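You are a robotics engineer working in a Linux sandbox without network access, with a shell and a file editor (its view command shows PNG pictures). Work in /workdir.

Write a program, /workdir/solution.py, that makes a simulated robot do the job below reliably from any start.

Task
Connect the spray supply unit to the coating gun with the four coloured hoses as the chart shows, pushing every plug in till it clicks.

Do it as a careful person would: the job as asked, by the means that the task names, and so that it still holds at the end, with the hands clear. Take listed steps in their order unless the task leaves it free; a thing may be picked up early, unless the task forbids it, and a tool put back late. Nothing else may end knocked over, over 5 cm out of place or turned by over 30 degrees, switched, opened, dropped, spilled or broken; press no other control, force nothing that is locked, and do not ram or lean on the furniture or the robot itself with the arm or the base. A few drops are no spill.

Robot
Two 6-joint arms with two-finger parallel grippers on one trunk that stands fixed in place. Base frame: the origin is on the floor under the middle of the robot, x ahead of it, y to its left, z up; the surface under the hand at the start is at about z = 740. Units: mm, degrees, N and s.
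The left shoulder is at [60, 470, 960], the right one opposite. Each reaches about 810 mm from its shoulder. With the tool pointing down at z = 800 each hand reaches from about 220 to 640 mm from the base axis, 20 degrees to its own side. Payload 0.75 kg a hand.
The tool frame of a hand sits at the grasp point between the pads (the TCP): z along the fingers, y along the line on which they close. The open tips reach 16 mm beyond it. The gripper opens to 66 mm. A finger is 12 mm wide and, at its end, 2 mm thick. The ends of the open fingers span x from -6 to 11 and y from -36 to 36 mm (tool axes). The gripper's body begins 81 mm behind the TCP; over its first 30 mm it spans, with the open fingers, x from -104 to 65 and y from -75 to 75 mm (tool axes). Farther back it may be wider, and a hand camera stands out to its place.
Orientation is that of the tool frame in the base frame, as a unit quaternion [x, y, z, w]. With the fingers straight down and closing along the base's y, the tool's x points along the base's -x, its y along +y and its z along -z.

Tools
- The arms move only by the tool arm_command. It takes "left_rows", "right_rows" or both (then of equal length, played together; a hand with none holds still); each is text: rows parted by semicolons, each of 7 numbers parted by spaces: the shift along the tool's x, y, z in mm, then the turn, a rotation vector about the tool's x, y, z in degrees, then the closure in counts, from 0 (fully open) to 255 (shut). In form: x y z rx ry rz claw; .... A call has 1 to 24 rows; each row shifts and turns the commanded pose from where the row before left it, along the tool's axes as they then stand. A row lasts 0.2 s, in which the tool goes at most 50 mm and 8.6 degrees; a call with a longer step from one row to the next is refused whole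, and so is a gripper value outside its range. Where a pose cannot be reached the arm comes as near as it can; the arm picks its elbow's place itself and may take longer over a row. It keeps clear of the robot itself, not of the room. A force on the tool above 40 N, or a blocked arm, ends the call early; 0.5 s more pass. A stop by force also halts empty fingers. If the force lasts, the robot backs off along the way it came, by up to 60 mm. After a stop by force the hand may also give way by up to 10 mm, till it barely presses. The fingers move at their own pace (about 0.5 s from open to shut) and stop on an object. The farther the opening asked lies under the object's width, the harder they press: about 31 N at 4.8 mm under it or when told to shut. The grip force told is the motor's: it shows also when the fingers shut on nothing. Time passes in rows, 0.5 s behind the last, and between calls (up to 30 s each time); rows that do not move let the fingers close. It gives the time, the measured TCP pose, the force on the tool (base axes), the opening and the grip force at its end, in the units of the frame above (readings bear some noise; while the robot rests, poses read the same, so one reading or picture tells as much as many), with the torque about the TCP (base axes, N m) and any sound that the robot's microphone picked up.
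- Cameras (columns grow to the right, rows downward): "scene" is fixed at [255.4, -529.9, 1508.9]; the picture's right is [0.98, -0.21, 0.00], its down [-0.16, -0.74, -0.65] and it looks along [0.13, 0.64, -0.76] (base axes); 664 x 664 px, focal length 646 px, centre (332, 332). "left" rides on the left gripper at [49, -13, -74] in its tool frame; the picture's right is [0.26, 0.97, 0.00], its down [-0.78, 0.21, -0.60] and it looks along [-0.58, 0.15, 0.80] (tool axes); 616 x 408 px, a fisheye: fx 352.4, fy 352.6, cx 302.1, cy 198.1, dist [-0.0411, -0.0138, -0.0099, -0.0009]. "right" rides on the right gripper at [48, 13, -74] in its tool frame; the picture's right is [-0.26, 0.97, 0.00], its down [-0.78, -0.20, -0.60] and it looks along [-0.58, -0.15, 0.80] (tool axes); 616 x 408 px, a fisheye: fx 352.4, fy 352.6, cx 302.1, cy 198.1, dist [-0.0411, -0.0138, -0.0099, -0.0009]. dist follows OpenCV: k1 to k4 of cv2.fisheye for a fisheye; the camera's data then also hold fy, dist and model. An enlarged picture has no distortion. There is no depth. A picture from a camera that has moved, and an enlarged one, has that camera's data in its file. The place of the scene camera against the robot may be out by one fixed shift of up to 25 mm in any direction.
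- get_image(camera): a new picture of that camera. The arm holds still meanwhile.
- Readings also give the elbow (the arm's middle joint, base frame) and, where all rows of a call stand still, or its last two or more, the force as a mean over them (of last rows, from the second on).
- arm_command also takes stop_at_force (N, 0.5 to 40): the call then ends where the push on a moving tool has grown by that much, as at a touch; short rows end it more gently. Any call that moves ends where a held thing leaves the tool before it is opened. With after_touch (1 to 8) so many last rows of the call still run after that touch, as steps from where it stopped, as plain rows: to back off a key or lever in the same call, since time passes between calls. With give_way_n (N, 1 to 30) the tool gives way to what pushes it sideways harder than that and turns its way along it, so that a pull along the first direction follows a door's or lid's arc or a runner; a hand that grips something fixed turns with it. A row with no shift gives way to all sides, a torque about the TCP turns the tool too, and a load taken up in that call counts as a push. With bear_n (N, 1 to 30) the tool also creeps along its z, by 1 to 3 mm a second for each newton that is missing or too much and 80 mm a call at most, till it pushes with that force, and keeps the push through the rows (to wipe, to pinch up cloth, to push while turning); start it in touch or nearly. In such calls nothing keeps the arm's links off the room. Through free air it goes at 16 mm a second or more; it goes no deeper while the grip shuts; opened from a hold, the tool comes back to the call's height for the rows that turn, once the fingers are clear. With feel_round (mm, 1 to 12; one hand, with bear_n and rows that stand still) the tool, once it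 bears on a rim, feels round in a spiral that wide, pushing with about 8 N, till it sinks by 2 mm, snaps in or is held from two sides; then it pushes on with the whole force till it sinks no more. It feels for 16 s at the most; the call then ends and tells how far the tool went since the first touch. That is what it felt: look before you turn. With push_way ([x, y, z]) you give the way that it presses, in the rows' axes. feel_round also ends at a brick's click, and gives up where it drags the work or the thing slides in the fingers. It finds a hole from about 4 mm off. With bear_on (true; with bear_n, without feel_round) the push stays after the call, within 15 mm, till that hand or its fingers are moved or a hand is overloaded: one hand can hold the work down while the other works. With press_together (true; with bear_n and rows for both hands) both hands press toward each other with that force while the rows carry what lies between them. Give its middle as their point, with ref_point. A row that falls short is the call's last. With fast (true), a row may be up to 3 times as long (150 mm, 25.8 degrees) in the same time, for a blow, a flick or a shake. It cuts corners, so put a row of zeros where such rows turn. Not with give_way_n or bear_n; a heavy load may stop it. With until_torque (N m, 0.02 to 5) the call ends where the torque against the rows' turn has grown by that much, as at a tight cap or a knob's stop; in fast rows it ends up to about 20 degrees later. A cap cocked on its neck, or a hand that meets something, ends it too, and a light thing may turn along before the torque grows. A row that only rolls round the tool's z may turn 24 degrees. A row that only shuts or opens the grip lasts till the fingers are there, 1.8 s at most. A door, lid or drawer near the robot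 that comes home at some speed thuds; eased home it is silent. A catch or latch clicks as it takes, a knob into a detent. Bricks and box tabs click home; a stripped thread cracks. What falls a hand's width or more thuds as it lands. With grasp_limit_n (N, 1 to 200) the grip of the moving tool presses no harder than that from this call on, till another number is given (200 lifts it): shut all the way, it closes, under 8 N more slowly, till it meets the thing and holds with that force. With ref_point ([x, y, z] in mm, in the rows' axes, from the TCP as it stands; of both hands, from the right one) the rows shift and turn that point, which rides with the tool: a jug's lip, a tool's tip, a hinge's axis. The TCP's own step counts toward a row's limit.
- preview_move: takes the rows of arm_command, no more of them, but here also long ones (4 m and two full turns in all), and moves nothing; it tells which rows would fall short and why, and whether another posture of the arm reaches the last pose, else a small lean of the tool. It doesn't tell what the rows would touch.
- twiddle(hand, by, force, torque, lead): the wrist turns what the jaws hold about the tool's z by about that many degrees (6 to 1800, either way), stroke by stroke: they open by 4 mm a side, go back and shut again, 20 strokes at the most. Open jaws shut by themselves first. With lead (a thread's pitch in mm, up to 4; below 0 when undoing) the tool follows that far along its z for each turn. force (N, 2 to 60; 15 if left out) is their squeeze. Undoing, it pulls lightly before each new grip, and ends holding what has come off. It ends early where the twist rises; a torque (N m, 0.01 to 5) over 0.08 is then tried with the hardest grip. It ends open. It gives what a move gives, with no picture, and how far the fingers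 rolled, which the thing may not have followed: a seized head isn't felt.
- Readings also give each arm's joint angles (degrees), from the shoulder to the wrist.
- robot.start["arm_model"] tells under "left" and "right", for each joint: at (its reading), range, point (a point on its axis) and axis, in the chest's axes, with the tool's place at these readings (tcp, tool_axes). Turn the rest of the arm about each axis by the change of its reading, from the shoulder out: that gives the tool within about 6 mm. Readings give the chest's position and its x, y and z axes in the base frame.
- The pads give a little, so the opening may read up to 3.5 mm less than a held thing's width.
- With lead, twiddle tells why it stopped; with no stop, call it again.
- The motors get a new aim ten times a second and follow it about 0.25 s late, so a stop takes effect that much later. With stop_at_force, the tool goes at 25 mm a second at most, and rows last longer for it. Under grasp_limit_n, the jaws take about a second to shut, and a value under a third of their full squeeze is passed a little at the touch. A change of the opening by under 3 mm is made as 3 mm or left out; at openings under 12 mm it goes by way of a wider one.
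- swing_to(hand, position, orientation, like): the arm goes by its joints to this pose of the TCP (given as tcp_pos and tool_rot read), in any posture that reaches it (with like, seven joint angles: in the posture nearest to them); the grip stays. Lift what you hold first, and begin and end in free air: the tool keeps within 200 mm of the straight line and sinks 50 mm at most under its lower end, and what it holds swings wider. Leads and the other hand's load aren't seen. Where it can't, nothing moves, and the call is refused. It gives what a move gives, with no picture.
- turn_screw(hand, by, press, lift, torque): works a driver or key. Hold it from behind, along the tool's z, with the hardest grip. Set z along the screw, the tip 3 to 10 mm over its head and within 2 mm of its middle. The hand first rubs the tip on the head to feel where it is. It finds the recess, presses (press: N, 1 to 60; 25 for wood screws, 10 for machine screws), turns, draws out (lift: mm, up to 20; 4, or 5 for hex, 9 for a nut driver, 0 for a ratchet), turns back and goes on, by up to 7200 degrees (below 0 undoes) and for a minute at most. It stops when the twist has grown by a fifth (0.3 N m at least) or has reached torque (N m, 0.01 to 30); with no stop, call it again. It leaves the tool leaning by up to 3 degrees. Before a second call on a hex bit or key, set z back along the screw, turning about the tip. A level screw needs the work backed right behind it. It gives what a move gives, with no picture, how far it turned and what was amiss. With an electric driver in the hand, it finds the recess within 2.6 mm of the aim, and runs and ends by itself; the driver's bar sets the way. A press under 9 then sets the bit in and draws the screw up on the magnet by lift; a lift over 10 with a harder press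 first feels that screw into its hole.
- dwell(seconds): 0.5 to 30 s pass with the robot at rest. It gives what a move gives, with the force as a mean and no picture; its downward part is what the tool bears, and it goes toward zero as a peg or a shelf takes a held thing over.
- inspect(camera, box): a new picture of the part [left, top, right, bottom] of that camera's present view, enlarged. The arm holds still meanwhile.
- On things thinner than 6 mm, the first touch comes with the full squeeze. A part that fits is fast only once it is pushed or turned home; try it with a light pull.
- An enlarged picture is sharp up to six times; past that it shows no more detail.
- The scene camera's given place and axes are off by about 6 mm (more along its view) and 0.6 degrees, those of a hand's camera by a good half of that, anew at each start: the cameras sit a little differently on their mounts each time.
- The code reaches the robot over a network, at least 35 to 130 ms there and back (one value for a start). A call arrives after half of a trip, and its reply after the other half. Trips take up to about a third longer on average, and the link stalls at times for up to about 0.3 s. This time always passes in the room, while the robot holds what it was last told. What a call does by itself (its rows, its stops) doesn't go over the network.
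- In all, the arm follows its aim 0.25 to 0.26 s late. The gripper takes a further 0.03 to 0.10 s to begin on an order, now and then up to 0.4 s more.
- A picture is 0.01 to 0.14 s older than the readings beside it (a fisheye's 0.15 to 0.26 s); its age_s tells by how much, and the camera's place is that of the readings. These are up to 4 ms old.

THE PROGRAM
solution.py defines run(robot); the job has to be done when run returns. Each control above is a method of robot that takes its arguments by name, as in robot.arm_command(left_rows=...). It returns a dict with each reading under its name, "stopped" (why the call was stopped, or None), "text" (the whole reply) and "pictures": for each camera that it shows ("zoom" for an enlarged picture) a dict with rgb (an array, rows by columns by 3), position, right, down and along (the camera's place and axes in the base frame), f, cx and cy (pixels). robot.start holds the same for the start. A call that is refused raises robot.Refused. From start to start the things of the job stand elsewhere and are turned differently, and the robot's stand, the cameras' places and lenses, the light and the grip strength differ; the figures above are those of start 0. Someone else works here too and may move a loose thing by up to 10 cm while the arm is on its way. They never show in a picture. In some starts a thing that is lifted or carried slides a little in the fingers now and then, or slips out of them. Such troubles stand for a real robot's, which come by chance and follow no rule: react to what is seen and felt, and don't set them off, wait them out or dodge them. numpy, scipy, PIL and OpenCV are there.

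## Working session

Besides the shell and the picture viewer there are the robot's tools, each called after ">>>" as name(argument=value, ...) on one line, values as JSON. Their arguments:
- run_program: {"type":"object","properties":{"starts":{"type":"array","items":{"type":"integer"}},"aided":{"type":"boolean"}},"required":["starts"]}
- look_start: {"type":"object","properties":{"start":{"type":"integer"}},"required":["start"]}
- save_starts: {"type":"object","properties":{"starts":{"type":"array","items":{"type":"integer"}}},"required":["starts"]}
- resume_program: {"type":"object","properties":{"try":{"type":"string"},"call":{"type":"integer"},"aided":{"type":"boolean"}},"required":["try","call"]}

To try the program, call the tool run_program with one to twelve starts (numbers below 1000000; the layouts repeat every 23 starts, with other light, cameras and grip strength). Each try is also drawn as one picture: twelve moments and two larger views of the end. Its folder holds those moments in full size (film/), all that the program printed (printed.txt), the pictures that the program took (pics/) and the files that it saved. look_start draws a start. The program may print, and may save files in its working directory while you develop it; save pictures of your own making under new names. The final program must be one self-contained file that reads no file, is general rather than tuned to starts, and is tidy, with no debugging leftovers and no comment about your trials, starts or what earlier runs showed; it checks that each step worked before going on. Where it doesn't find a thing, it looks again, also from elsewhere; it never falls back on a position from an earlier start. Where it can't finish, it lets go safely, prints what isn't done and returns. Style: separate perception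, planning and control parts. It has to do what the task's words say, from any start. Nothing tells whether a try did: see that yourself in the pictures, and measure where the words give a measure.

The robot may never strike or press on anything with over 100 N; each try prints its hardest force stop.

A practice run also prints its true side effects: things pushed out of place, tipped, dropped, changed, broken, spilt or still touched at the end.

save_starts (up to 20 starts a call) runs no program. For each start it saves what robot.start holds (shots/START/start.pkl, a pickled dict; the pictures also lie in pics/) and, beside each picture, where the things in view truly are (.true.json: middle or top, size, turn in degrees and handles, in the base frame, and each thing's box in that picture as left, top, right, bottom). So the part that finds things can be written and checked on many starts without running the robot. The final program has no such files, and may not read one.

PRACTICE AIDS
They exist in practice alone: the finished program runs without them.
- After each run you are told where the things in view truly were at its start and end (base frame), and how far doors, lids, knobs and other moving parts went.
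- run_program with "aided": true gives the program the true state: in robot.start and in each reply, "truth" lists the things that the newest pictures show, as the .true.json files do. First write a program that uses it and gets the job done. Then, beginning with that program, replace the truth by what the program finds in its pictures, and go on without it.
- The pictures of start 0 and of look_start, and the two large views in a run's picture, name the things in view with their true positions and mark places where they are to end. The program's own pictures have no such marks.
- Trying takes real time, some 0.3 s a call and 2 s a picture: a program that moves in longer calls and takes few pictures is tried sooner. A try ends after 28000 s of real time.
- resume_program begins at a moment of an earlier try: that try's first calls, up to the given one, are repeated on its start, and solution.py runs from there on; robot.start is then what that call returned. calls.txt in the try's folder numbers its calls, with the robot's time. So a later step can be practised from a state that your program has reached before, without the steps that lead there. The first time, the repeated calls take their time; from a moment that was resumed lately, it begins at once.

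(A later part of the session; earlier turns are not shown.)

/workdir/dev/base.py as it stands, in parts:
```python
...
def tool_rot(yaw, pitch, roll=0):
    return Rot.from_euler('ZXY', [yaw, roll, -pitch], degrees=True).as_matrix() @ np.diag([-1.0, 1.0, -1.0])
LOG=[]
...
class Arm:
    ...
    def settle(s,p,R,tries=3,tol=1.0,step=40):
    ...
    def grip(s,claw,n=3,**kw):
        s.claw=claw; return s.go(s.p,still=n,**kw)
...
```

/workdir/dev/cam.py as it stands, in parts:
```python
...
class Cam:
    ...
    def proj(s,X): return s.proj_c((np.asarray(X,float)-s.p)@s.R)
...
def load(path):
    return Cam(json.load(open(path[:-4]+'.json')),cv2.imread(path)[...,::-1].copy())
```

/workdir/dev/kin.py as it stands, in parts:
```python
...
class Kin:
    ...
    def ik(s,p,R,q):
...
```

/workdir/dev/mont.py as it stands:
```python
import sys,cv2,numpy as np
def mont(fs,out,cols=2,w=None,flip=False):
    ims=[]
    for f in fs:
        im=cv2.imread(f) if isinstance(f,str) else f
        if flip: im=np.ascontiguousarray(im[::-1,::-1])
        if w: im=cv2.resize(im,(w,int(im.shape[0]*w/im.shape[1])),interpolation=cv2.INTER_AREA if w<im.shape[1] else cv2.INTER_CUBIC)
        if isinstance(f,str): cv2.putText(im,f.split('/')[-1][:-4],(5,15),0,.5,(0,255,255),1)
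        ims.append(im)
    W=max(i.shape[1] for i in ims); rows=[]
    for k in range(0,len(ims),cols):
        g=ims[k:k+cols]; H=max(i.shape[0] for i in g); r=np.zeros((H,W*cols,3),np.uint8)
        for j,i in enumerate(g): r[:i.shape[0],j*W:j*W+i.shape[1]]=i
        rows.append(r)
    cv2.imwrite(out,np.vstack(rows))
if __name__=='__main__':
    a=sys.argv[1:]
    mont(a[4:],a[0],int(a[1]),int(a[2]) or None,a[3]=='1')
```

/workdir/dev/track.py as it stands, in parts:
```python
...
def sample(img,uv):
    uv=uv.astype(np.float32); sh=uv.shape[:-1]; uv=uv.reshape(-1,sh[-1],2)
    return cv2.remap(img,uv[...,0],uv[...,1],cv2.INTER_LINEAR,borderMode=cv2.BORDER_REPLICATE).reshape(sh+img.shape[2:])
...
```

```bash
cd /workdir; cat > dev/lags.py <<'EOF'
import sys; sys.path.insert(0,'dev')
from face import *
run,s,side=sys.argv[1],int(sys.argv[2]),sys.argv[3]
st=pickle.load(open(f'shots/{s}/start.pkl','rb')); LOG=pickle.load(open(f'runs/{run}/log.pkl','rb'))
K=Kin(st,side); q0=None
for e in LOG:
    if e[0]!=side: continue
    _,p,R,rep=e
    pm=np.array(rep[side+'_tcp_pos']); Rm=Rot.from_quat(rep[side+'_tool_rot']).as_matrix()
    q,_=K.ik(pm,Rm,np.radians(np.array(rep[side+'_joint angles'])[Kin.J])); qc,er=K.ik(p,R,q)
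    if q0 is not None: print(pm.round(0),' | '.join('%6.2f %5.2f'%(a,b) for a,b in zip(np.degrees(q-q0),np.degrees(qc-q))))
    q0=q
EOF
python3 dev/lags.py 005_start0 0 left; python3 dev/lags.py 006_start23 23 left; cat dev/exp1.py
```

```text
[433. 241. 831.]  -3.00 -0.39 |  11.86  0.95 |  -2.79 -1.33 |  -3.02 -0.05 |  -8.69  0.22 |   1.23 -0.42
[434. 241. 831.]  -0.08 -0.30 |   0.02  0.94 |  -0.10 -1.23 |   0.01 -0.06 |  -0.09  0.31 |   0.03 -0.45
[435. 240. 832.]  -0.02 -0.29 |   0.09  0.84 |  -0.17 -1.06 |  -0.09  0.03 |  -0.01  0.32 |  -0.07 -0.38
[437. 240. 832.]  -0.12 -0.34 |   0.16  0.92 |  -0.36 -1.09 |   0.12  0.07 |   0.00  0.43 |  -0.23 -0.47
[440. 239. 832.]  -0.18 -0.33 |   0.43  0.72 |  -0.63 -0.86 |   0.15  0.07 |   0.13  0.42 |  -0.33 -0.46
[443. 239. 831.]  -0.18 -0.33 |   0.36  0.59 |  -0.55 -0.71 |   0.08  0.15 |   0.23  0.29 |  -0.29 -0.50
[445. 239. 832.]  -0.27 -0.23 |   0.20  0.62 |  -0.50 -0.61 |   0.58 -0.27 |   0.18  0.23 |  -0.89  0.07
[447. 239. 832.]  -0.16 -0.23 |   0.20  0.65 |  -0.42 -0.59 |   0.16 -0.27 |   0.18  0.17 |  -0.21 -0.04
[452. 239. 832.]  -0.33 -0.24 |   0.61  0.50 |  -0.99 -0.41 |   0.32 -0.29 |   0.27  0.14 |  -0.65 -0.03
[457. 238. 832.]  -0.41 -0.15 |   0.55  0.43 |  -1.08 -0.16 |   0.42 -0.41 |   0.39 -0.01 |  -0.84  0.18
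[457. 238. 832.]   0.00  0.01 |   0.00  0.19 |   0.00  0.25 |   0.00 -0.56 |   0.00 -0.13 |   0.00  0.50
[456. 238. 832.]   0.04  0.13 |  -0.03 -0.01 |   0.14  0.53 |  -0.14 -0.57 |  -0.22 -0.04 |   0.42  0.39
[454. 238. 831.]   0.32 -0.01 |  -0.05 -0.20 |   0.30  0.64 |  -0.22 -0.50 |   0.01 -0.16 |   0.51  0.20
[451. 240. 828.]   0.03  0.12 |   0.05 -0.48 |   0.52  0.53 |  -0.05 -0.60 |   0.03 -0.31 |   0.12  0.40
[449. 239. 827.]   0.22  0.08 |  -0.00 -0.71 |   0.32  0.62 |  -0.18 -0.57 |  -0.07 -0.36 |   0.40  0.32
[443. 240. 823.]   0.48 -0.06 |  -0.03 -1.13 |   0.86  0.56 |  -0.47 -0.41 |  -0.18 -0.40 |   0.84  0.13
[438. 241. 820.]   0.22  0.06 |  -0.07 -1.52 |   0.87  0.49 |  -0.20 -0.52 |  -0.13 -0.48 |   0.48  0.31
[435. 241. 820.]   0.32  0.10 |  -0.37 -1.60 |   0.58  0.69 |  -0.21 -0.62 |  -0.11 -0.58 |   0.52  0.45
[430. 241. 820.]   0.45  0.01 |  -0.48 -1.57 |   0.96  0.51 |  -0.40 -0.54 |  -0.32 -0.46 |   0.86  0.27
[427. 241. 820.]   0.29  0.09 |  -0.44 -1.58 |   0.83  0.44 |  -0.38 -0.48 |  -0.43 -0.23 |   0.80  0.14
[422. 242. 821.]   0.39  0.07 |  -0.71 -1.31 |   1.01  0.19 |  -0.28 -0.52 |  -0.19 -0.23 |   0.56  0.27
[436. 240. 830.]  -1.13 -0.25 |  -0.04  0.52 |  -1.97 -0.93 |   0.79 -0.04 |   0.13  0.45 |  -2.10 -0.33
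[437. 242. 830.]  -0.28 -0.21 |   0.01  0.34 |  -0.10 -0.54 |   0.03 -0.05 |   0.09  0.17 |  -0.33 -0.22
[438. 242. 830.]  -0.11 -0.34 |   0.03  0.14 |  -0.08 -0.17 |   0.07 -0.09 |   0.02 -0.02 |  -0.17 -0.27
[439. 245. 830.]  -0.41 -0.17 |  -0.03  0.00 |   0.07  0.04 |   0.13 -0.20 |  -0.15 -0.05 |  -0.49 -0.00
[440. 246. 830.]  -0.20 -0.21 |   0.00 -0.16 |  -0.00  0.33 |   0.08 -0.25 |  -0.05 -0.17 |  -0.26  0.03
[440. 247. 830.]  -0.14 -0.31 |  -0.02 -0.31 |   0.05  0.56 |   0.04 -0.26 |  -0.07 -0.27 |  -0.16 -0.05
[439. 251. 827.]  -0.48 -0.33 |   0.05 -0.68 |   0.65  0.46 |   0.03 -0.22 |  -0.39 -0.24 |  -0.38 -0.14
[439. 255. 825.]  -0.45 -0.38 |  -0.04 -0.95 |   0.45  0.55 |   0.00 -0.16 |  -0.33 -0.25 |  -0.37 -0.26
[439. 255. 825.]  -0.00 -0.12 |  -0.02 -0.77 |   0.03  0.25 |  -0.01 -0.19 |  -0.01 -0.06 |   0.00 -0.02
[438. 254. 825.]   0.14 -0.01 |   0.01 -0.63 |   0.03 -0.06 |  -0.08 -0.14 |  -0.00  0.11 |   0.20  0.02
[438. 254. 825.]   0.04  0.20 |  -0.05 -0.42 |  -0.05 -0.28 |   0.21 -0.38 |   0.18  0.11 |  -0.16  0.41
[437. 252. 825.]   0.40  0.05 |   0.00 -0.26 |  -0.00 -0.55 |  -0.17 -0.24 |   0.12  0.17 |   0.63  0.02
[438. 249. 827.]   0.22  0.07 |   0.04 -0.13 |  -0.53 -0.30 |   0.29 -0.55 |   0.27  0.07 |  -0.09  0.33
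[438. 245. 829.]   0.55  0.01 |   0.01  0.19 |  -0.40 -0.48 |  -0.41 -0.20 |   0.21  0.21 |   0.91 -0.13
[439. 240. 832.]   0.47  0.02 |   0.03  0.49 |  -0.65 -0.41 |   0.04 -0.29 |   0.22  0.35 |   0.35 -0.03
[440. 237. 833.]   0.28  0.21 |   0.23  0.59 |  -0.64 -0.35 |   0.15 -0.48 |   0.61  0.09 |   0.03  0.36
[439. 233. 833.]   0.55  0.13 |   0.29  0.65 |  -0.50 -0.45 |  -0.09 -0.42 |   0.35  0.11 |   0.55  0.22
[440. 229. 833.]   0.44  0.15 |   0.41  0.59 |  -0.75 -0.30 |  -0.12 -0.32 |   0.35  0.12 |   0.34  0.29
[439. 225. 833.]   0.48  0.12 |   0.29  0.64 |  -0.47 -0.45 |   0.08 -0.41 |   0.36  0.13 |   0.36  0.32
[439. 237. 826.]  -1.45 -0.29 |  -0.03 -0.71 |   1.45  0.50 |   0.13 -0.42 |  -1.01 -0.32 |  -1.25 -0.06
[438. 238. 826.]   0.03 -0.32 |  -0.02 -0.95 |   0.13  0.30 |  -0.15 -0.09 |  -0.04  0.02 |  -0.07 -0.20
[438. 238. 826.]  -0.13 -0.19 |  -0.01 -1.19 |  -0.01  0.23 |   0.37 -0.29 |   0.11  0.22 |  -0.43  0.02
[437. 239. 826.]   0.03 -0.22 |  -0.00 -1.44 |  -0.02  0.17 |   0.13 -0.25 |   0.49  0.04 |  -0.25  0.06
[437. 240. 826.]  -0.04 -0.18 |  -0.13 -1.56 |   0.01  0.07 |   0.14 -0.21 |   0.27  0.07 |  -0.19  0.05
[437. 241. 827.]  -0.11 -0.08 |  -0.17 -1.63 |   0.01 -0.02 |   0.27 -0.32 |   0.19  0.19 |  -0.36  0.20
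[437. 241. 832.]  -0.06 -0.02 |  -0.58 -1.54 |  -0.06 -0.13 |   0.28 -0.28 |   0.44  0.36 |  -0.28  0.08
[436. 242. 835.]   0.01 -0.03 |  -0.53 -1.49 |   0.04 -0.36 |   0.27 -0.24 |   0.61  0.38 |  -0.44  0.13
[436. 242. 835.]  -0.01 -0.02 |  -0.01 -1.25 |  -0.06 -0.20 |   0.02 -0.41 |   0.08 -0.01 |   0.08  0.25
[436. 242. 836.]  -0.07  0.04 |  -0.03 -0.97 |  -0.02 -0.09 |   0.15 -0.72 |  -0.04 -0.28 |  -0.06  0.51
[437. 241. 836.]   0.04  0.01 |  -0.09 -0.64 |   0.11 -0.11 |  -0.29 -0.59 |  -0.57 -0.02 |   0.33  0.38
[438. 240. 836.]   0.03 -0.03 |   0.08 -0.48 |  -0.14  0.11 |  -0.14 -0.62 |  -0.01 -0.32 |   0.13  0.44
[439. 240. 837.]  -0.00 -0.02 |  -0.07 -0.16 |   0.12  0.07 |  -0.29 -0.50 |  -0.43 -0.19 |   0.39  0.26
[440. 239. 837.]   0.01 -0.03 |   0.04  0.29 |  -0.04  0.27 |  -0.36 -0.48 |  -0.47 -0.34 |   0.23  0.44
[442. 238. 836.]  -0.02 -0.00 |   0.17  0.63 |   0.08  0.34 |  -0.25 -0.58 |  -0.72 -0.22 |   0.29  0.57
[442. 238. 832.]   0.02 -0.02 |   0.55  0.59 |   0.20  0.28 |  -0.63 -0.31 |  -0.74 -0.09 |   0.92  0.09
[442. 238. 828.]  -0.06  0.03 |   0.41  0.69 |   0.07  0.35 |  -0.08 -0.61 |  -0.40 -0.30 |   0.11  0.43
[442. 238. 824.]  -0.01  0.04 |   0.57  0.65 |   0.17  0.30 |  -0.43 -0.57 |  -0.69 -0.21 |   0.49  0.39
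[442. 238. 820.]   0.03  0.01 |   0.46  0.72 |   0.10  0.31 |  -0.35 -0.62 |  -0.51 -0.29 |   0.44  0.42
[437. 242. 819.]   0.00  0.01 |   0.03 -1.39 |  -0.07 -0.12 |   1.10 -0.19 |   1.83  0.28 |  -1.36 -0.04
[350. 249. 899.]  -0.19 -0.26 |  -0.00 -0.10 |   0.24  0.13 |  -0.04 -0.02 |  -0.89  0.11 |   0.24 -0.19
[400. 251. 829.]  -1.93 -0.11 |  11.79  0.44 |   1.81  0.58 | -15.85 -0.56 | -18.95 -0.63 |  12.38  0.50
[401. 250. 831.]  -0.00  0.20 |  -0.40 -1.49 |   0.28  0.39 |  -0.70 -0.07 |  -0.82 -0.04 |   0.55  0.20
[400. 200. 832.]   2.87  0.13 |   2.80  0.77 |  -4.78 -0.50 |   9.45  0.26 |  -2.15 -0.13 | -24.45 -0.30
[400. 200. 831.]   0.01  0.07 |   0.16  0.74 |  -0.07 -0.47 |   0.02  0.30 |   0.06  0.22 |  -0.24 -0.14
[381. 152. 831.]  11.45  0.21 |   8.35  0.77 | -14.67 -0.42 | -10.33  0.14 |  21.34 -0.13 |  55.42  0.16
[380. 151. 830.]   0.13  0.13 |   0.18  0.62 |   0.03 -0.18 |  -0.06  0.62 |  -0.19 -0.32 |  -0.01 -0.23
[400. 100. 829.]  -6.41 -0.17 |  -2.12 -1.77 |   8.10  0.70 |  30.43  0.53 | -34.31 -0.73 | -42.38 -0.29
[328. 329. 863.] -19.49 -0.52 | -27.78 -0.74 |  26.99  0.04 |  -3.62 -0.16 |  21.27  0.34 | -50.43 -0.47
[328. 331. 860.]  -0.46 -0.24 |   0.64  0.97 |  -0.11 -0.86 |   0.21 -0.43 |   0.17  0.32 |  -0.73  0.14
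[400. 248. 830.]  21.08 -0.14 |  28.02  0.66 | -28.50 -0.38 | -39.22  0.10 |  21.29  0.00 |  71.53 -0.32
[401. 249. 830.]  -0.22 -0.36 |  -0.04 -1.34 |   0.06  0.51 |   0.02  0.15 |  -0.11 -0.62 |  -0.32 -0.30
[381. 232. 898.] -11.11 -0.18 | -11.29 -1.42 |  -4.28 -0.57 |  37.75  0.28 |   5.03  0.19 | -30.32 -0.20
[381. 231. 899.]  -0.02  0.17 |  -0.10 -1.42 |  -0.05 -0.30 |   0.21  0.23 |   0.01 -0.01 |  -0.12 -0.04
[401. 249. 831.]   2.12  0.18 |   1.32  0.81 |  16.95  0.52 | -23.85 -0.72 | -32.10 -0.51 |  21.22  0.72
[400. 250. 830.]   0.02  0.24 |   0.05  0.79 |   0.22  0.41 |  -0.17 -0.92 |  -0.25 -0.03 |   0.11  1.01
[303. 368. 832.] -31.07 -0.58 | -15.23 -0.88 |  22.59  0.52 |  57.46 -0.18 |   7.91  0.16 |  13.40  0.21
[304. 290. 832.]  35.92  0.15 |  12.37  0.86 | -19.74 -0.27 | -46.95 -0.17 |  16.90 -0.12 |  71.28  0.00
[302. 290. 830.]   0.02 -0.01 |  -0.03  0.93 |   0.35  0.39 |   0.58 -0.11 |  -0.33 -0.23 |  -1.03  0.48
[302. 290. 830.]   0.07 -0.07 |   0.06  0.87 |  -0.00  0.39 |  -0.09 -0.02 |   0.09 -0.32 |   0.29  0.19
[304. 315. 792.]  -3.60 -0.10 |   3.93  1.08 |   4.53  0.74 |  -2.49 -0.66 |  -8.87 -0.71 |   0.04  0.83
[303. 316. 791.]   0.26  0.17 |   0.30  0.90 |   0.12  0.78 |  -0.51 -0.28 |  -0.13 -0.81 |   0.38  0.45
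[303. 340. 767.]  -3.78 -0.03 |   2.24  0.84 |   3.85  0.66 |  -2.60 -0.51 |  -6.76 -0.34 |  -0.11  0.54
def run(robot):
  try:
    L, R = Arm(robot, 'left'), Arm(robot, 'right')
    # many views of the faces
    for p,o in [((350,250,900),(0,10,0)),((400,250,830),(0,20,0)),((400,200,830),(-20,20,0)),((380,150,830),(20,20,0)),((400,100,830),(0,20,-25)),((330,330,860),(-30,10,0)),((400,250,830),(0,20,25)),((380,230,900),(0,0,0)),((400,250,830),(0,20,0))]:
        L.settle(p,tool_rot(*o),2); L.pic()
    # top view of a plug
    L.settle((302,370,830),tool_rot(90,-20),1); L.pic(); L.pic([200,100,400,300])
    L.settle((302,290,830),tool_rot(90,15),2); L.pic()
    L.grip(128)
    L.settle((302,315,790),tool_rot(90,15),2); L.pic()
    L.settle((302,340,768),tool_rot(90,15),2); L.pic()
    for p,o in [((350,-20,900),(0,10,0)),((400,-20,830),(0,20,0)),((400,20,830),(0,20,30)),((380,-100,830),(30,20,0)),((330,-40,860),(-10,10,0)),((400,-20,830),(0,20,0))]:
        R.settle(p,tool_rot(*o),2); R.pic()
    for c in [64,128,160,192,255,0]:
        R.grip(c); R.pic()
  finally:
    pickle.dump(LOG,open('log.pkl','wb'))
```

```bash
cd /workdir; cat > dev/exp5.py <<'EOF'
def run(robot):
  try:
    R=Arm(robot,'right'); sc=Cam(robot.start['pictures']['scene'])
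    p=np.array([380,-200,1000.]); ray=p+[0,0,50]-sc.p; ray/=np.linalg.norm(ray)
    z=np.array([0,0,-1.]); z=z-ray*(z@ray); z/=np.linalg.norm(z)
    def shot(Rt):
        R.settle(p,Rt,2); u=sc.proj(R.pm-50*R.Rm[:,2]); r=robot.inspect(camera='scene',box=[int(u[0]-130),int(u[1]-130),int(u[0]+130),int(u[1]+130)])
        LOG.append(('pic','right',r['pictures']['zoom'],{k:v for k,v in R.rep.items() if k not in('pictures','truth')},None))
    R.grip(160)
    x=-ray; shot(np.c_[x,np.cross(z,x),z])
    y=ray;  shot(np.c_[np.cross(y,z),y,z])
  finally:
    pickle.dump(LOG,open('log.pkl','wb'))
EOF
cat dev/kin.py dev/cam.py dev/base.py dev/exp5.py > solution.py
python3 - <<'EOF'
import json,glob,numpy as np
for s in range(23):
    th={}
    for f in glob.glob(f'/workdir/shots/{s}/pics/*.true.json'):
        for o in json.load(open(f))['things']:
            if 'plug' in o['name']: th[(o['name'][0],tuple(o['centre']))]=o
    print(s,' '.join('%s(%d,%d,%d|%d)'%(k[0],*k[1],o['yaw']) for k,o in sorted(th.items(),key=lambda t:(t[0][1][1]<100,t[0][1][0]))))
EOF
```

```text
0 y(302,345,747|-1) w(369,415,748|-178) r(444,348,747|2) b(479,273,747|-5) y(296,-169,747|179) r(408,-164,747|177) b(439,-240,747|176) w(468,-86,748|19)
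1 y(294,307,747|1) w(343,248,747|2) b(433,157,747|4) r(458,262,747|2) y(301,-206,747|-179) w(363,-265,747|-178) b(471,-355,747|-175) r(481,-251,747|-177)
2 y(261,265,747|-2) w(295,395,747|-1) r(375,188,747|9) b(404,300,747|0) y(246,-248,747|178) w(282,-119,747|179) b(413,-213,747|-172) r(482,-314,747|-164)
3 y(292,257,747|10) w(334,328,747|6) b(385,255,748|-7) r(407,353,747|12) b(344,-256,748|-177) w(361,-183,748|175) y(425,-238,748|-163) r(512,-149,747|-168)
4 y(306,402,747|-1) r(413,315,747|-2) b(447,396,748|-164) w(482,492,747|-7) y(296,-111,747|179) r(391,-198,747|178) w(432,-19,747|-179) b(493,-114,747|-2)
5 y(244,391,747|-1) b(355,321,747|-1) w(399,399,747|3) r(446,480,748|1) y(236,-123,747|179) b(289,-187,747|167) r(338,-21,748|168) w(426,-113,747|-177)
6 y(227,350,747|0) w(265,415,747|1) r(373,429,747|1) b(393,297,747|4) y(229,-164,747|-180) w(275,-99,747|-179) r(384,-85,747|-179) b(431,-215,747|-176)
7 y(234,301,747|3) w(291,301,747|3) b(336,245,747|13) r(430,359,747|6) y(258,-212,747|-177) w(316,-212,747|-177) r(418,-153,748|171) b(454,-254,747|-168)
8 y(297,379,747|0) b(313,212,747|4) w(329,293,747|1) r(474,285,747|3) y(297,-135,747|-178) b(321,-302,747|-179) w(446,-197,747|-148) r(503,-228,747|-177)
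9 y(236,256,747|1) w(308,352,747|-4) r(387,338,747|0) b(402,409,747|-1) y(248,-257,747|-179) w(277,-161,747|176) r(366,-174,747|172) b(442,-101,747|-172)
10 y(287,340,747|4) w(288,522,747|7) b(355,548,747|10) r(470,402,747|-15) y(321,-172,747|-175) w(341,11,747|-178) r(377,-100,747|-175) b(484,51,747|-162)
11 y(331,326,747|3) w(465,402,747|-7) r(525,445,747|-14) b(547,308,747|-3) y(354,-187,747|-177) w(400,-107,747|173) r(471,-62,747|-179) b(524,-206,747|-178)
12 y(351,346,747|-1) w(404,337,747|1) r(428,362,748|32) b(490,450,747|-5) y(339,-167,747|179) w(409,-176,747|-179) b(434,-61,747|-178) r(542,-126,747|173)
13 y(289,387,747|-1) r(393,329,748|6) w(455,452,747|-14) b(460,296,747|-7) y(282,-126,747|179) w(334,-47,747|166) b(404,-214,747|-179) r(484,-176,748|-170)
14 y(255,297,747|5) w(279,382,747|3) r(398,428,747|-3) b(403,349,748|-1) y(302,-214,747|-175) w(309,-131,747|-177) r(366,-82,748|168) b(374,-160,747|-178)
15 y(291,203,747|6) w(347,223,747|6) b(454,172,747|-3) r(513,337,747|-5) y(348,-308,747|-174) w(405,-287,747|-174) r(424,-163,748|156) b(512,-335,747|-173)
16 y(254,444,747|-2) w(366,479,747|-8) b(394,332,747|2) r(451,462,747|-8) y(237,-69,747|178) w(298,-30,747|172) r(367,-41,747|164) b(410,-180,747|179)
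17 w(284,329,747|2) y(355,205,748|-29) r(404,183,747|-3) b(474,162,747|0) y(342,-287,747|-165) b(388,-345,747|174) w(392,-169,747|-161) r(435,-328,747|-175)
18 y(298,328,747|-2) w(336,365,747|1) b(367,212,747|15) r(430,333,747|3) y(284,-186,747|178) w(346,-148,747|-179) b(430,-296,747|-179) r(461,-179,747|-177)
19 y(236,385,747|2) b(336,383,748|23) w(398,356,747|-12) r(435,229,748|-19) y(256,-128,747|-178) w(297,-147,747|169) b(371,-120,748|177) r(452,-272,748|-170)
20 y(262,219,747|3) w(355,322,747|-7) r(391,243,747|-2) b(407,304,747|2) y(289,-295,747|-172) w(325,-190,747|-174) r(373,-270,747|178) b(423,-209,747|-178)
21 y(297,223,747|6) w(407,333,747|-1) r(451,266,747|6) b(502,367,747|2) y(349,-288,747|-174) b(373,-122,748|153) r(430,-242,747|172) w(455,-177,748|-167)
22 y(298,398,747|-2) w(394,457,747|-10) b(442,277,747|-14) r(477,271,748|-6) y(283,-115,747|178) w(343,-52,747|174) r(421,-240,748|176) b(500,-216,747|-157)
```

>>> run_program(starts=[0])

```text
start 0: the program ran to its end; ended at 8 s after 7 calls; force stops 1, the hardest at 40 N; side effects: none; picture: runs/011_start0/film.png
truly, at the start (base frame, mm): blue spray hose middle [459.0, 17.0, 744.0]; blue hose plug middle [479.0, 273.0, 747.0], turned -5.0 degrees; blue hose plug middle [439.0, -240.0, 747.0], turned 176.0 degrees; yellow spray hose middle [299.0, 88.0, 744.0]; yellow hose plug middle [302.0, 345.0, 747.0], turned -1.0 degrees; yellow hose plug middle [296.0, -169.0, 747.0], turned 179.0 degrees; red spray hose middle [431.0, 92.0, 744.0]; red hose plug middle [444.0, 348.0, 747.0], turned 2.0 degrees; red hose plug middle [408.0, -164.0, 747.0], turned 177.0 degrees; white spray hose middle [401.0, 160.0, 746.0]; white hose plug middle [369.0, 415.0, 748.0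], turned -178.0 degrees; white hose plug middle [468.0, -86.0, 748.0], turned 19.0 degrees
truly, at the end (base frame, mm): blue spray hose middle [459.0, 17.0, 744.0]; blue hose plug middle [479.0, 273.0, 747.0], turned -5.0 degrees; blue hose plug middle [439.0, -240.0, 747.0], turned 176.0 degrees; yellow spray hose middle [299.0, 88.0, 744.0]; yellow hose plug middle [302.0, 345.0, 747.0], turned -1.0 degrees; yellow hose plug middle [296.0, -169.0, 747.0], turned 179.0 degrees; red spray hose middle [431.0, 92.0, 744.0]; red hose plug middle [444.0, 348.0, 747.0], turned 2.0 degrees; red hose plug middle [408.0, -164.0, 747.0], turned 177.0 degrees; white spray hose middle [401.0, 160.0, 746.0]; white hose plug middle [369.0, 415.0, 748.0], turned -178.0 degrees; white hose plug middle [468.0, -86.0, 748.0], turned 19.0 degrees; brass basket nut middle [512.0, -370.0, 746.0], turned 90.0 degrees; basket top plate middle [402.0, -450.0, 752.0], turned -90.0 degrees; brass basket nut middle [512.0, -425.0, 746.0], turned 90.0 degrees; basket hanger rod middle [587.0, -450.0, 790.0], turned 90.0 degrees
r cmd [ 289.1  -23.3 1069.7] pm [ 289.5  -22.8 1067. ] lag [ 0.03 -0.1  -0.37 -0.05  0.31  0.02] F [-2.4, -5.9, -4.5] open 24.6 0.1 1.6 
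  settle r [ 380. -200. 1000.] err [-34.1 109.9  24.7] [ 22.79 -29.14 -32.23] lag [ -5.73   6.1    7.4  -24.42   2.26 -55.27] [16.5, 22.0, 10.1] stopped in row 7 (right hand): the force on the tool passed its limit at 40 N (the readings are from after the stop); the commanded pose is now the measured one
  settle r [ 380. -200. 1000.] err [-31.   65.5   4.1] [ 18.85 -14.4  -16.45] lag [ -5.51  11.67  -4.66 -34.54   1.28 -60.07] [18.0, 23.4, 2.7] 
  settle r [ 380. -200. 1000.] err [-33.7  51.8   5.7] [28.04 14.87 21.  ] lag [ -7.11  13.46  -5.72 -42.46   0.95  17.13] [19.2, 21.6, 1.5] 
  settle r [ 380. -200. 1000.] err [-12.   38.8   8.9] [20.44  1.76 15.25] lag [ -7.2   13.79  -6.16 -43.1    2.68  16.28] [18.1, 23.0, 4.4]
```

```bash
cd /workdir; ls runs/011_start0/pics runs/011_start0/film; python3 dev/mont.py tmp/m.png 2 640 0 $(ls runs/011_start0/pics/*zoom.png); python3 - <<'EOF'
import pickle
L=pickle.load(open('/workdir/runs/011_start0/log.pkl','rb'))
for e in L:
    if e[0]!='pic': print(e[3]['right_joint angles'],e[3]['right_elbow'],e[3]['right_force']); print([l for l in e[3]['text'].split('\n') if not l.startswith(('left','right','chest','t:'))])
st=pickle.load(open('/workdir/shots/0/start.pkl','rb')); print(st['arm_model']['right']['range'],st['arm_model']['left']['range'])
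EOF
```

```text
runs/011_start0/film:
00_0s.png
01_0s.png
02_0s.png
03_5s.png
04_5s.png
05_5s.png
06_5s.png
07_5s.png
08_5s.png
09_8s.png
10_8s.png
11_8s.png

runs/011_start0/pics:
000_left.json
000_left.png
000_right.json
000_right.png
000_scene.json
000_scene.png
004_zoom.json
004_zoom.png
008_zoom.json
008_zoom.png
[62.8, 35.2, 0.0, 36.2, 0.0, 109.5, 62.7] [161.1, -273.0, 1171.0] [-2.4, -5.9, -4.5]
[]
[53.8, 43.6, 0.0, 31.4, -2.1, 123.8, 21.0] [208.1, -268.0, 1135.9] [16.5, 22.0, 10.1]
['stops so far: 1, the hardest at 40 N', 'stopped in row 7 (right hand): the force on the tool passed its limit at 40 N (the readings are from after the stop); the commanded pose is now the measured one']
[50.8, 40.9, 0.0, 43.4, -4.2, 124.8, -1.9] [213.0, -283.0, 1147.9] [18.0, 23.4, 2.7]
['stops so far: 1, the hardest at 40 N']
[51.1, 39.0, 0.0, 47.4, -7.3, 125.1, 38.9] [208.2, -287.0, 1155.9] [19.2, 21.6, 1.5]
['stops so far: 1, the hardest at 40 N']
[51.2, 38.7, 0.0, 47.8, -16.2, 123.4, 48.2] [207.1, -288.1, 1157.0] [18.1, 23.0, 4.4]
['stops so far: 1, the hardest at 40 N']
[[-175.0, 175.0], [-104.0, 70.0], [0.0, 0.0], [2.0, 178.0], [-175.0, 175.0], [-105.0, 126.0], [-175.0, 175.0]] [[-175.0, 175.0], [-104.0, 70.0], [0.0, 0.0], [2.0, 178.0], [-175.0, 175.0], [-105.0, 126.0], [-175.0, 175.0]]
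```

View /workdir/tmp/m.png

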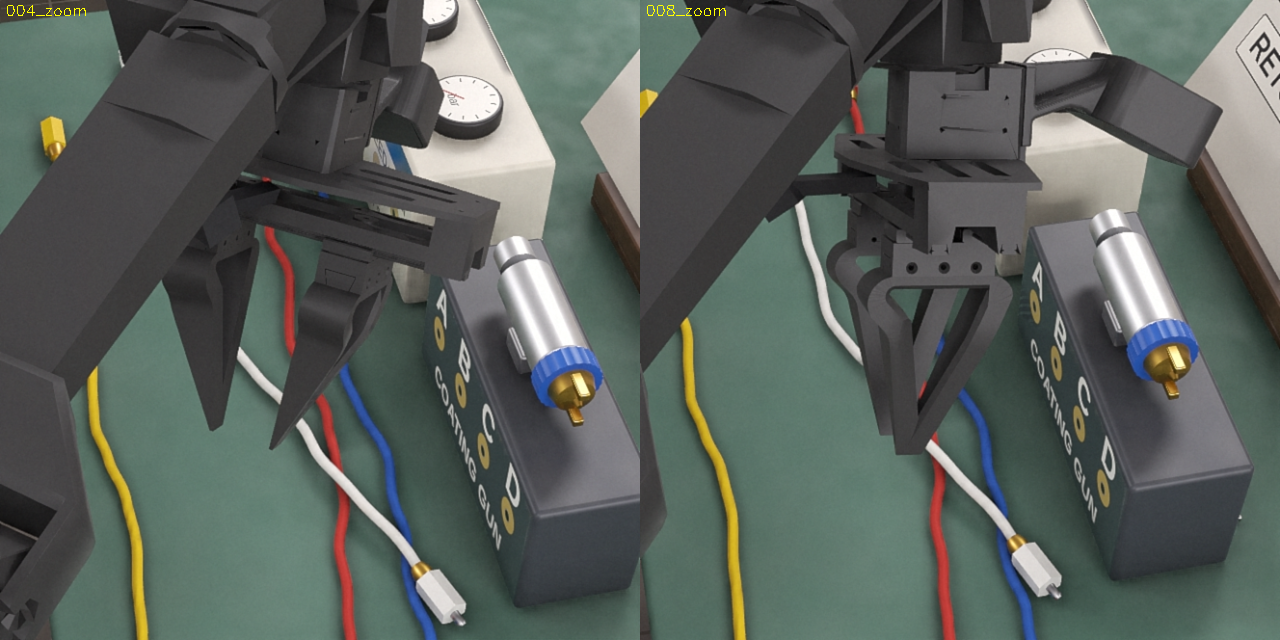

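View /workdir/runs/011_start0/film.png

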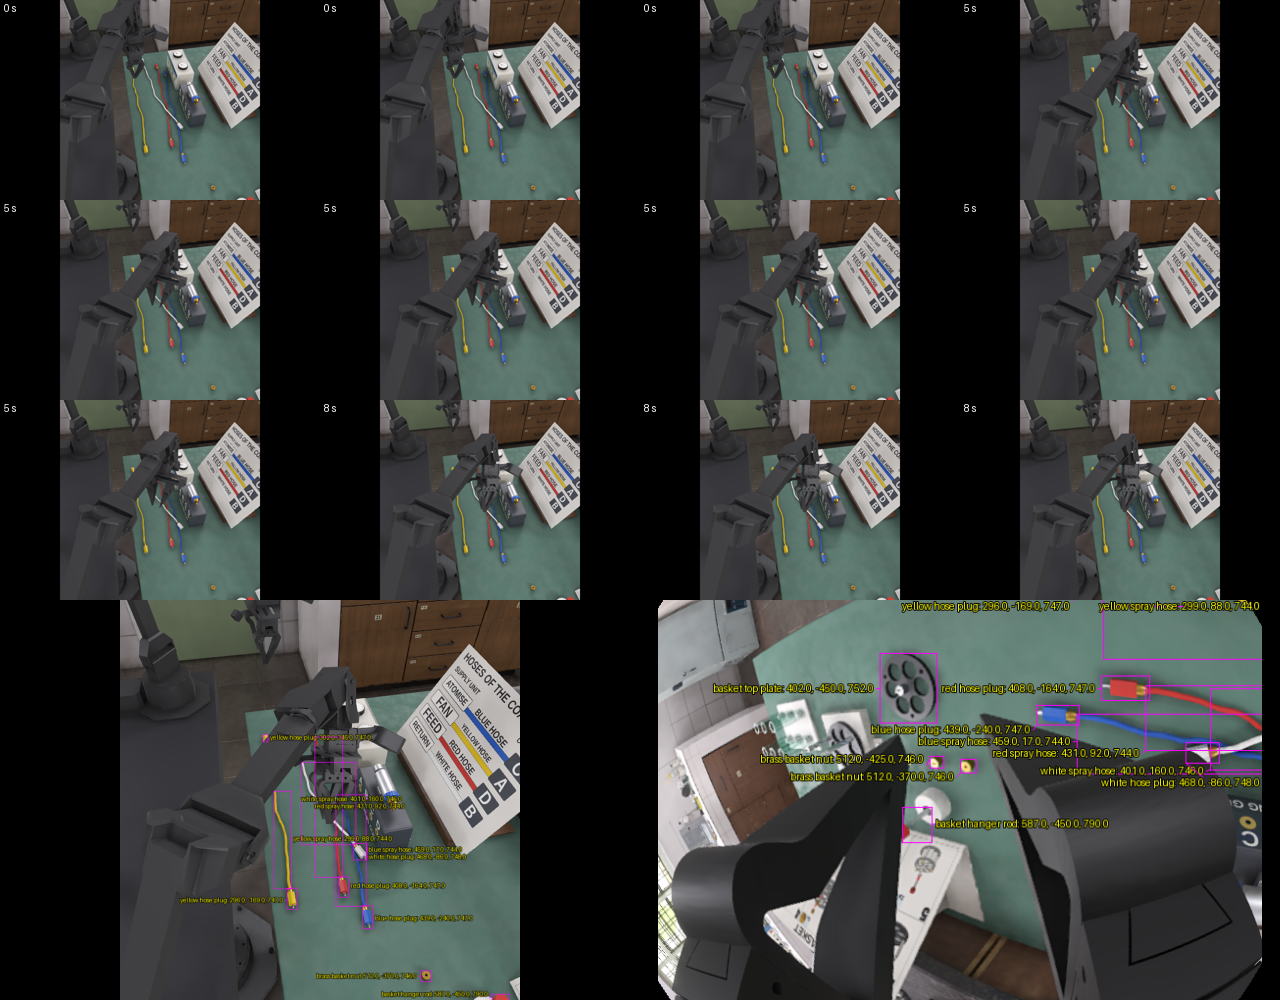

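```bash
cd /workdir; cat > dev/exp5.py <<'EOF'
def run(robot):
  try:
    R=Arm(robot,'right'); sc=Cam(robot.start['pictures']['scene'])
    p=np.array([520,-260,1040.]); z=np.array([1,-.2,-.3]); ray=p-50*z-sc.p; ray/=np.linalg.norm(ray)
    z=z-ray*(z@ray); z/=np.linalg.norm(z); print(z,ray)
    def shot(Rt):
        q,e=R.K.ik(p,Rt,R.q); print(np.degrees(q),e)
        R.settle(p,Rt,2); u=sc.proj(R.pm-60*R.Rm[:,2]); r=robot.inspect(camera='scene',box=[int(u[0]-130),int(u[1]-130),int(u[0]+130),int(u[1]+130)])
        LOG.append(('pic','right',r['pictures']['zoom'],{k:v for k,v in R.rep.items() if k not in('pictures','truth')},None))
    R.grip(160)
    R.settle((420,-200,1040),tool_rot(0,45),1)
    x=ray; shot(np.c_[x,np.cross(z,x),z])
    y=ray;  shot(np.c_[np.cross(y,z),y,z])
  finally:
    pickle.dump(LOG,open('log.pkl','wb'))
EOF
cat dev/kin.py dev/cam.py dev/base.py dev/exp5.py > solution.py
```

```text
(no output)
```

>>> run_program(starts=[0])

```text
start 0: the program ran to its end; ended at 12 s after 8 calls; force stops 0; side effects: none; picture: runs/012_start0/film.png
truly, at the start (base frame, mm): blue spray hose middle [459.0, 17.0, 744.0]; blue hose plug middle [479.0, 273.0, 747.0], turned -5.0 degrees; blue hose plug middle [439.0, -240.0, 747.0], turned 176.0 degrees; yellow spray hose middle [299.0, 88.0, 744.0]; yellow hose plug middle [302.0, 345.0, 747.0], turned -1.0 degrees; yellow hose plug middle [296.0, -169.0, 747.0], turned 179.0 degrees; red spray hose middle [431.0, 92.0, 744.0]; red hose plug middle [444.0, 348.0, 747.0], turned 2.0 degrees; red hose plug middle [408.0, -164.0, 747.0], turned 177.0 degrees; white spray hose middle [401.0, 160.0, 746.0]; white hose plug middle [369.0, 415.0, 748.0], turned -178.0 degrees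; white hose plug middle [468.0, -86.0, 748.0], turned 19.0 degrees
truly, at the end (base frame, mm): blue spray hose middle [459.0, 17.0, 744.0]; blue hose plug middle [479.0, 273.0, 747.0], turned -5.0 degrees; blue hose plug middle [439.0, -240.0, 747.0], turned 176.0 degrees; yellow spray hose middle [299.0, 88.0, 744.0]; yellow hose plug middle [302.0, 345.0, 747.0], turned -1.0 degrees; yellow hose plug middle [296.0, -169.0, 747.0], turned 179.0 degrees; red spray hose middle [431.0, 92.0, 744.0]; red hose plug middle [444.0, 348.0, 747.0], turned 2.0 degrees; red hose plug middle [408.0, -164.0, 747.0], turned 177.0 degrees; white spray hose middle [401.0, 160.0, 746.0]; white hose plug middle [369.0, 415.0, 748.0], turned -178.0 degrees; white hose plug middle [468.0, -86.0, 748.0], turned 19.0 degrees; basket hanger rod middle [587.0, -450.0, 790.0], turned 90.0 degrees; brass basket nut middle [512.0, -370.0, 746.0], turned 90.0 degrees; hanger stand middle [587.0, -450.0, 753.0], turned -90.0 degrees
[ 0.87 -0.48  0.11] [ 0.37  0.49 -0.79]
r cmd [ 289.1  -23.3 1069.7] pm [ 289.5  -22.8 1067. ] lag [ 0.03 -0.1  -0.37 -0.05  0.31  0.02] F [-2.4, -5.8, -4.4] open 24.6 0.1 1.6 
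  settle r [ 420. -200. 1040.] err [ 1.  -0.9  0.5] [0.36 0.23 0.03] lag [ 0.19 -1.57  0.7  -0.74  0.07  0.66] [10.4, 14.9, 3.2] 
[  46.94   25.84  102.56 -103.82   83.17  167.36] 0.00034247137428187373
  settle r [ 520. -260. 1040.] err [1.  0.5 0.7] [0.73 0.3  0.38] lag [ 0.06  0.99 -0.33 -0.72  0.99  0.3 ] [-11.9, -12.2, 3.9] 
  settle r [ 520. -260. 1040.] err [ 0.  -0.2 -0.5] [0.08 0.12 0.32] lag [ 0.25  1.    0.35 -0.44  0.94 -0.35] [4.1, 1.3, 5.3] 
[  46.94   25.88  102.53 -103.79   83.23   77.36] 3.576010071649386e-06
  settle r [ 520. -260. 1040.] err [-1.3 -1.6 -2.4] [ 0.12  0.38 -0.69] lag [ 0.07  0.76 -0.35 -0.62  0.41 -0.03] [-8.7, -9.7, 2.3] 
  settle r [ 520. -260. 1040.] err [-0.5  0.4 -0.1] [ 0.3   0.05 -0.12] lag [-0.09 -1.63  0.04 -0.84 -0.14 -0.04] [7.1, 8.9, -8.1]
```

```bash
cd /workdir; cat > dev/sil.py <<'EOF'
import sys; sys.path.insert(0,'dev')
from track import *
from mont import mont
L=[e for e in pickle.load(open('runs/012_start0/log.pkl','rb')) if e[0]=='pic']
ims=[]
for k,e in enumerate(L):
    c=Cam(e[2]); rep=e[3]; p=np.array(rep['right_tcp_pos']); R=Rot.from_quat(rep['right_tool_rot']).as_matrix()
    a,z=np.meshgrid(np.arange(-110,110,1/3),np.arange(-170,40,1/3))
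    P=p+z[...,None]*R[:,2]+a[...,None]*R[:,1-k]
    im=sample(np.clip(c.rgb[...,::-1].astype(float)*1.6,0,255).astype(np.uint8),c.proj(P))
    for v in range(-100,101,20): cv2.line(im,((v+110)*3,0),((v+110)*3,700),(0,255,255) if v==0 else (0,120,120),1)
    for v in range(-160,41,20): cv2.line(im,(0,(v+170)*3),(700,(v+170)*3),(0,255,255) if v==0 else (0,120,120),1)
    ims.append(im)
mont(ims,'tmp/m.png',2)
EOF
python3 dev/sil.py
```

```text
(no output)
```

View /workdir/tmp/m.png

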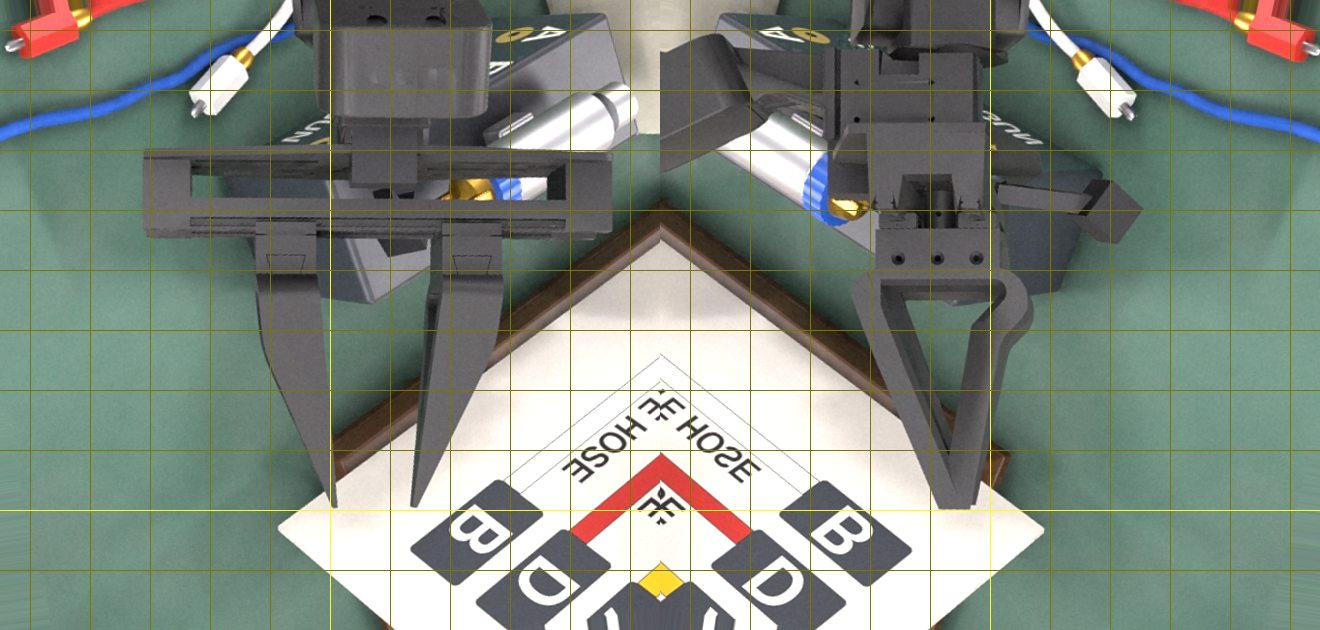

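```bash
cd /workdir; cat dev/scenecal.py | head -60; python3 - <<'EOF'
import json,glob,numpy as np,pickle
for s in range(23):
    st=pickle.load(open(f'/workdir/shots/{s}/start.pkl','rb'))
    th={}
    for f in glob.glob(f'/workdir/shots/{s}/pics/*.true.json'):
        for o in json.load(open(f))['things']:
            if 'hose' not in o['name'] or 'chart' in o['name']: th[o['name']]=o['centre']
    print(s,st['left_tcp_pos'],st['right_tcp_pos'],st['pictures']['scene']['position'],{k[-10:]:v for k,v in th.items()})
EOF
```

```text
import sys; sys.path.insert(0,'dev')
from cam import *
from scipy.optimize import least_squares
from scipy.spatial.transform import Rotation as Rot
def calib(s):
    c=load(f'shots/{s}/pics/000_scene.png')
    th=[t for t in json.load(open(f'shots/{s}/pics/000_scene.true.json'))['things'] if 'box' in t and ('plug' in t['name'] or 'nut' in t['name'])]
    X=np.array([t['centre'] for t in th]); b=np.array([t['box'] for t in th],float); uv=(b[:,:2]+b[:,2:])/2
    p0,R0=c.p.copy(),c.R.copy()
    def f(x):
        c.p=p0+x[:3]; c.R=Rot.from_rotvec(x[3:],degrees=True).as_matrix()@R0
        return np.r_[(c.proj(X)-uv).ravel(),x[:3]/15,x[3:]/.35]
    r=least_squares(f,np.zeros(6),loss='soft_l1'); res=f(r.x)
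    return c,r.x,np.abs(res[:-6]).mean()
if __name__=='__main__':
    from mont import mont
    np.set_printoptions(suppress=True,precision=1)
    ims=[]
    for s in range(23):
        c,x,e=calib(s); print(s,x,round(e,2))
        y,xx=np.meshgrid(np.arange(480,-220,-1.),np.arange(700,400,-1.))
        uv=c.proj(np.stack([xx,y,np.full_like(y,740)],-1)).astype(np.float32)
        im=cv2.remap(c.rgb[...,::-1].copy(),uv[...,0],uv[...,1],cv2.INTER_LINEAR)
        for yy in range(-200,480,50): cv2.line(im,(480-yy,285),(480-yy,300),(0,255,255)); cv2.putText(im,str(yy),(470-yy,280),0,.35,(0,255,255))
        for x in range(450,700,50): cv2.line(im,(0,700-x),(700,700-x),(0,200,255)); cv2.putText(im,str(x),(0,700-x),0,.4,(0,255,255))
        cv2.putText(im,str(s),(660,20),0,.6,(0,255,255),2)
        ims.append(im)
    mont([ims[i] for i in [1,3,5,6,7,10,12,13,16,17,18,19]],'tmp/m.png',2)
0 [320.5, 269.5, 1063.5] [289.1, -23.3, 1069.7] [ 255.4 -529.9 1508.9] {}
1 [338.3, 105.6, 1026.4] [313.9, -164.8, 1091.2] [ -213.  -1289.9  1757.6] {'hose chart': [722.0, 65.0, 885.0]}
2 [417.1, 284.6, 1027.6] [281.3, -70.5, 1067.3] [ -225.9 -1158.7  1953. ] {'hose chart': [679.0, 51.0, 885.0]}
3 [330.2, 256.8, 1056.7] [343.2, -85.2, 1025.8] [-451.1  863.  2066.2] {'basket nut': [512.0, -370.0, 746.0]}
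4 [298.4, 293.1, 1144.3] [288.7, -28.1, 1077.8] [ 269.1  828.5 1471.5] {}
5 [312.1, 332.9, 1077.0] [353.7, -14.4, 1024.0] [ 146.3 1087.8 1671.5] {'hose chart': [694.0, 102.0, 885.0], 'basket nut': [462.0, -320.0, 746.0]}
6 [282.7, 214.3, 1121.1] [289.8, -10.3, 1025.6] [ -19.4  901.1 1785.7] {}
7 [365.0, 204.2, 1027.0] [334.6, -115.8, 1026.6] [  60.4  164.  1743. ] {'basket nut': [462.0, -420.0, 746.0], 'hose chart': [717.0, 28.0, 885.0]}
8 [313.7, 165.6, 1083.9] [281.8, -68.6, 1097.2] [ 241.8  584.  1587.9] {}
9 [308.8, 174.6, 1114.1] [276.4, -87.6, 1085.6] [ 290.2  753.2 1449. ] {}
10 [358.9, 462.0, 1088.1] [289.6, 1.1, 1025.3] [-181.1 1054.8 1593.7] {'basket nut': [512.0, -270.0, 746.0]}
11 [343.1, 240.0, 1077.9] [288.5, -29.3, 1048.0] [ 165.4 -761.5 1722.7] {}
12 [276.7, 221.2, 1155.1] [286.1, -50.1, 1072.2] [ 172.   806.6 1357.9] {}
13 [310.8, 280.7, 1125.2] [288.0, -36.4, 1073.3] [  78.5 1019.1 1675.7] {}
14 [386.9, 331.5, 1079.9] [352.5, -36.1, 1025.5] [-379.3 -750.2 2090. ] {'hose chart': [678.0, 85.0, 885.0], 'basket nut': [462.0, -320.0, 746.0]}
15 [371.2, 194.2, 1027.7] [323.8, -143.8, 1027.1] [ 261.5 -653.6 1513.2] {}
16 [363.6, 380.4, 1126.7] [289.7, 12.9, 1025.2] [  74.9  798.9 1444.2] {}
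17 [324.4, 142.2, 1026.8] [365.7, -203.7, 1026.9] [ 201.2  700.8 1383.8] {'basket nut': [512.0, -470.0, 746.0], ' top plate': [402.0, -550.0, 752.0]}
18 [314.9, 162.8, 1049.9] [343.2, -85.7, 1026.1] [  93.4  693.3 1390.7] {}
19 [285.6, 209.4, 1129.2] [341.2, -94.1, 1026.2] [-312.7 1321.6 1715.1] {'hose chart': [711.0, -33.0, 885.0]}
20 [272.3, 100.9, 1098.1] [335.0, -114.4, 1026.0] [ 206.2  641.1 1459.9] {}
21 [302.8, 184.8, 1120.4] [334.5, -116.0, 1026.8] [ 254.1  746.6 1416. ] {}
22 [316.6, 273.7, 1103.1] [281.0, -71.4, 1063.9] [ 138.7 -748.7 1769. ] {}
```

```bash
cd /workdir; cat runs/007_start0/pics/041_left.json; echo; cat runs/007_start0/pics/042_zoom.json; echo; python3 - <<'EOF'
import json,glob,numpy as np,cv2,sys
sys.path.insert(0,'dev')
from mont import mont
ims=[]
for s in range(25):
  for side in ['left','right']:
    im=cv2.imread(f'shots/{s}/pics/000_{side}.png')
    for o in json.load(open(f'shots/{s}/pics/000_{side}.true.json'))['things']:
        if 'plug' in o['name'] and 'box' in o:
            b=o['box']; cx,cy=(b[0]+b[2])//2,(b[1]+b[3])//2
            if 24<cx<590 and 24<cy<380:
                c=cv2.resize(im[cy-22:cy+22,cx-22:cx+22],(88,88),interpolation=cv2.INTER_CUBIC); cv2.putText(c,f'{s}{side[0]}',(1,10),0,.35,(0,0,0)); ims.append((o['name'],c))
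ims.sort(key=lambda t:t[0]); print(len(ims))
mont([i[1] for i in ims],'tmp/m.png',14)
EOF
```

```text
{"position": [395.5, 257.4, 849.7], "right": [-0.1377, 0.9899, -0.0343], "down": [0.5816, 0.1088, 0.8062], "along": [0.8018, 0.091, -0.5907], "f": 352.4, "cx": 302.1, "cy": 198.1, "fy": 352.6, "dist": [-0.0411, -0.0138, -0.0099, -0.0009], "model": "fisheye", "age_s": 0.173}
{"position": [395.6, 257.4, 849.7], "right": [-0.1376, 0.9899, -0.0343], "down": [0.5815, 0.1088, 0.8062], "along": [0.8018, 0.0909, -0.5907], "f": 596.1, "cx": 313.0, "cy": 373.8, "age_s": 0.172}
224
```

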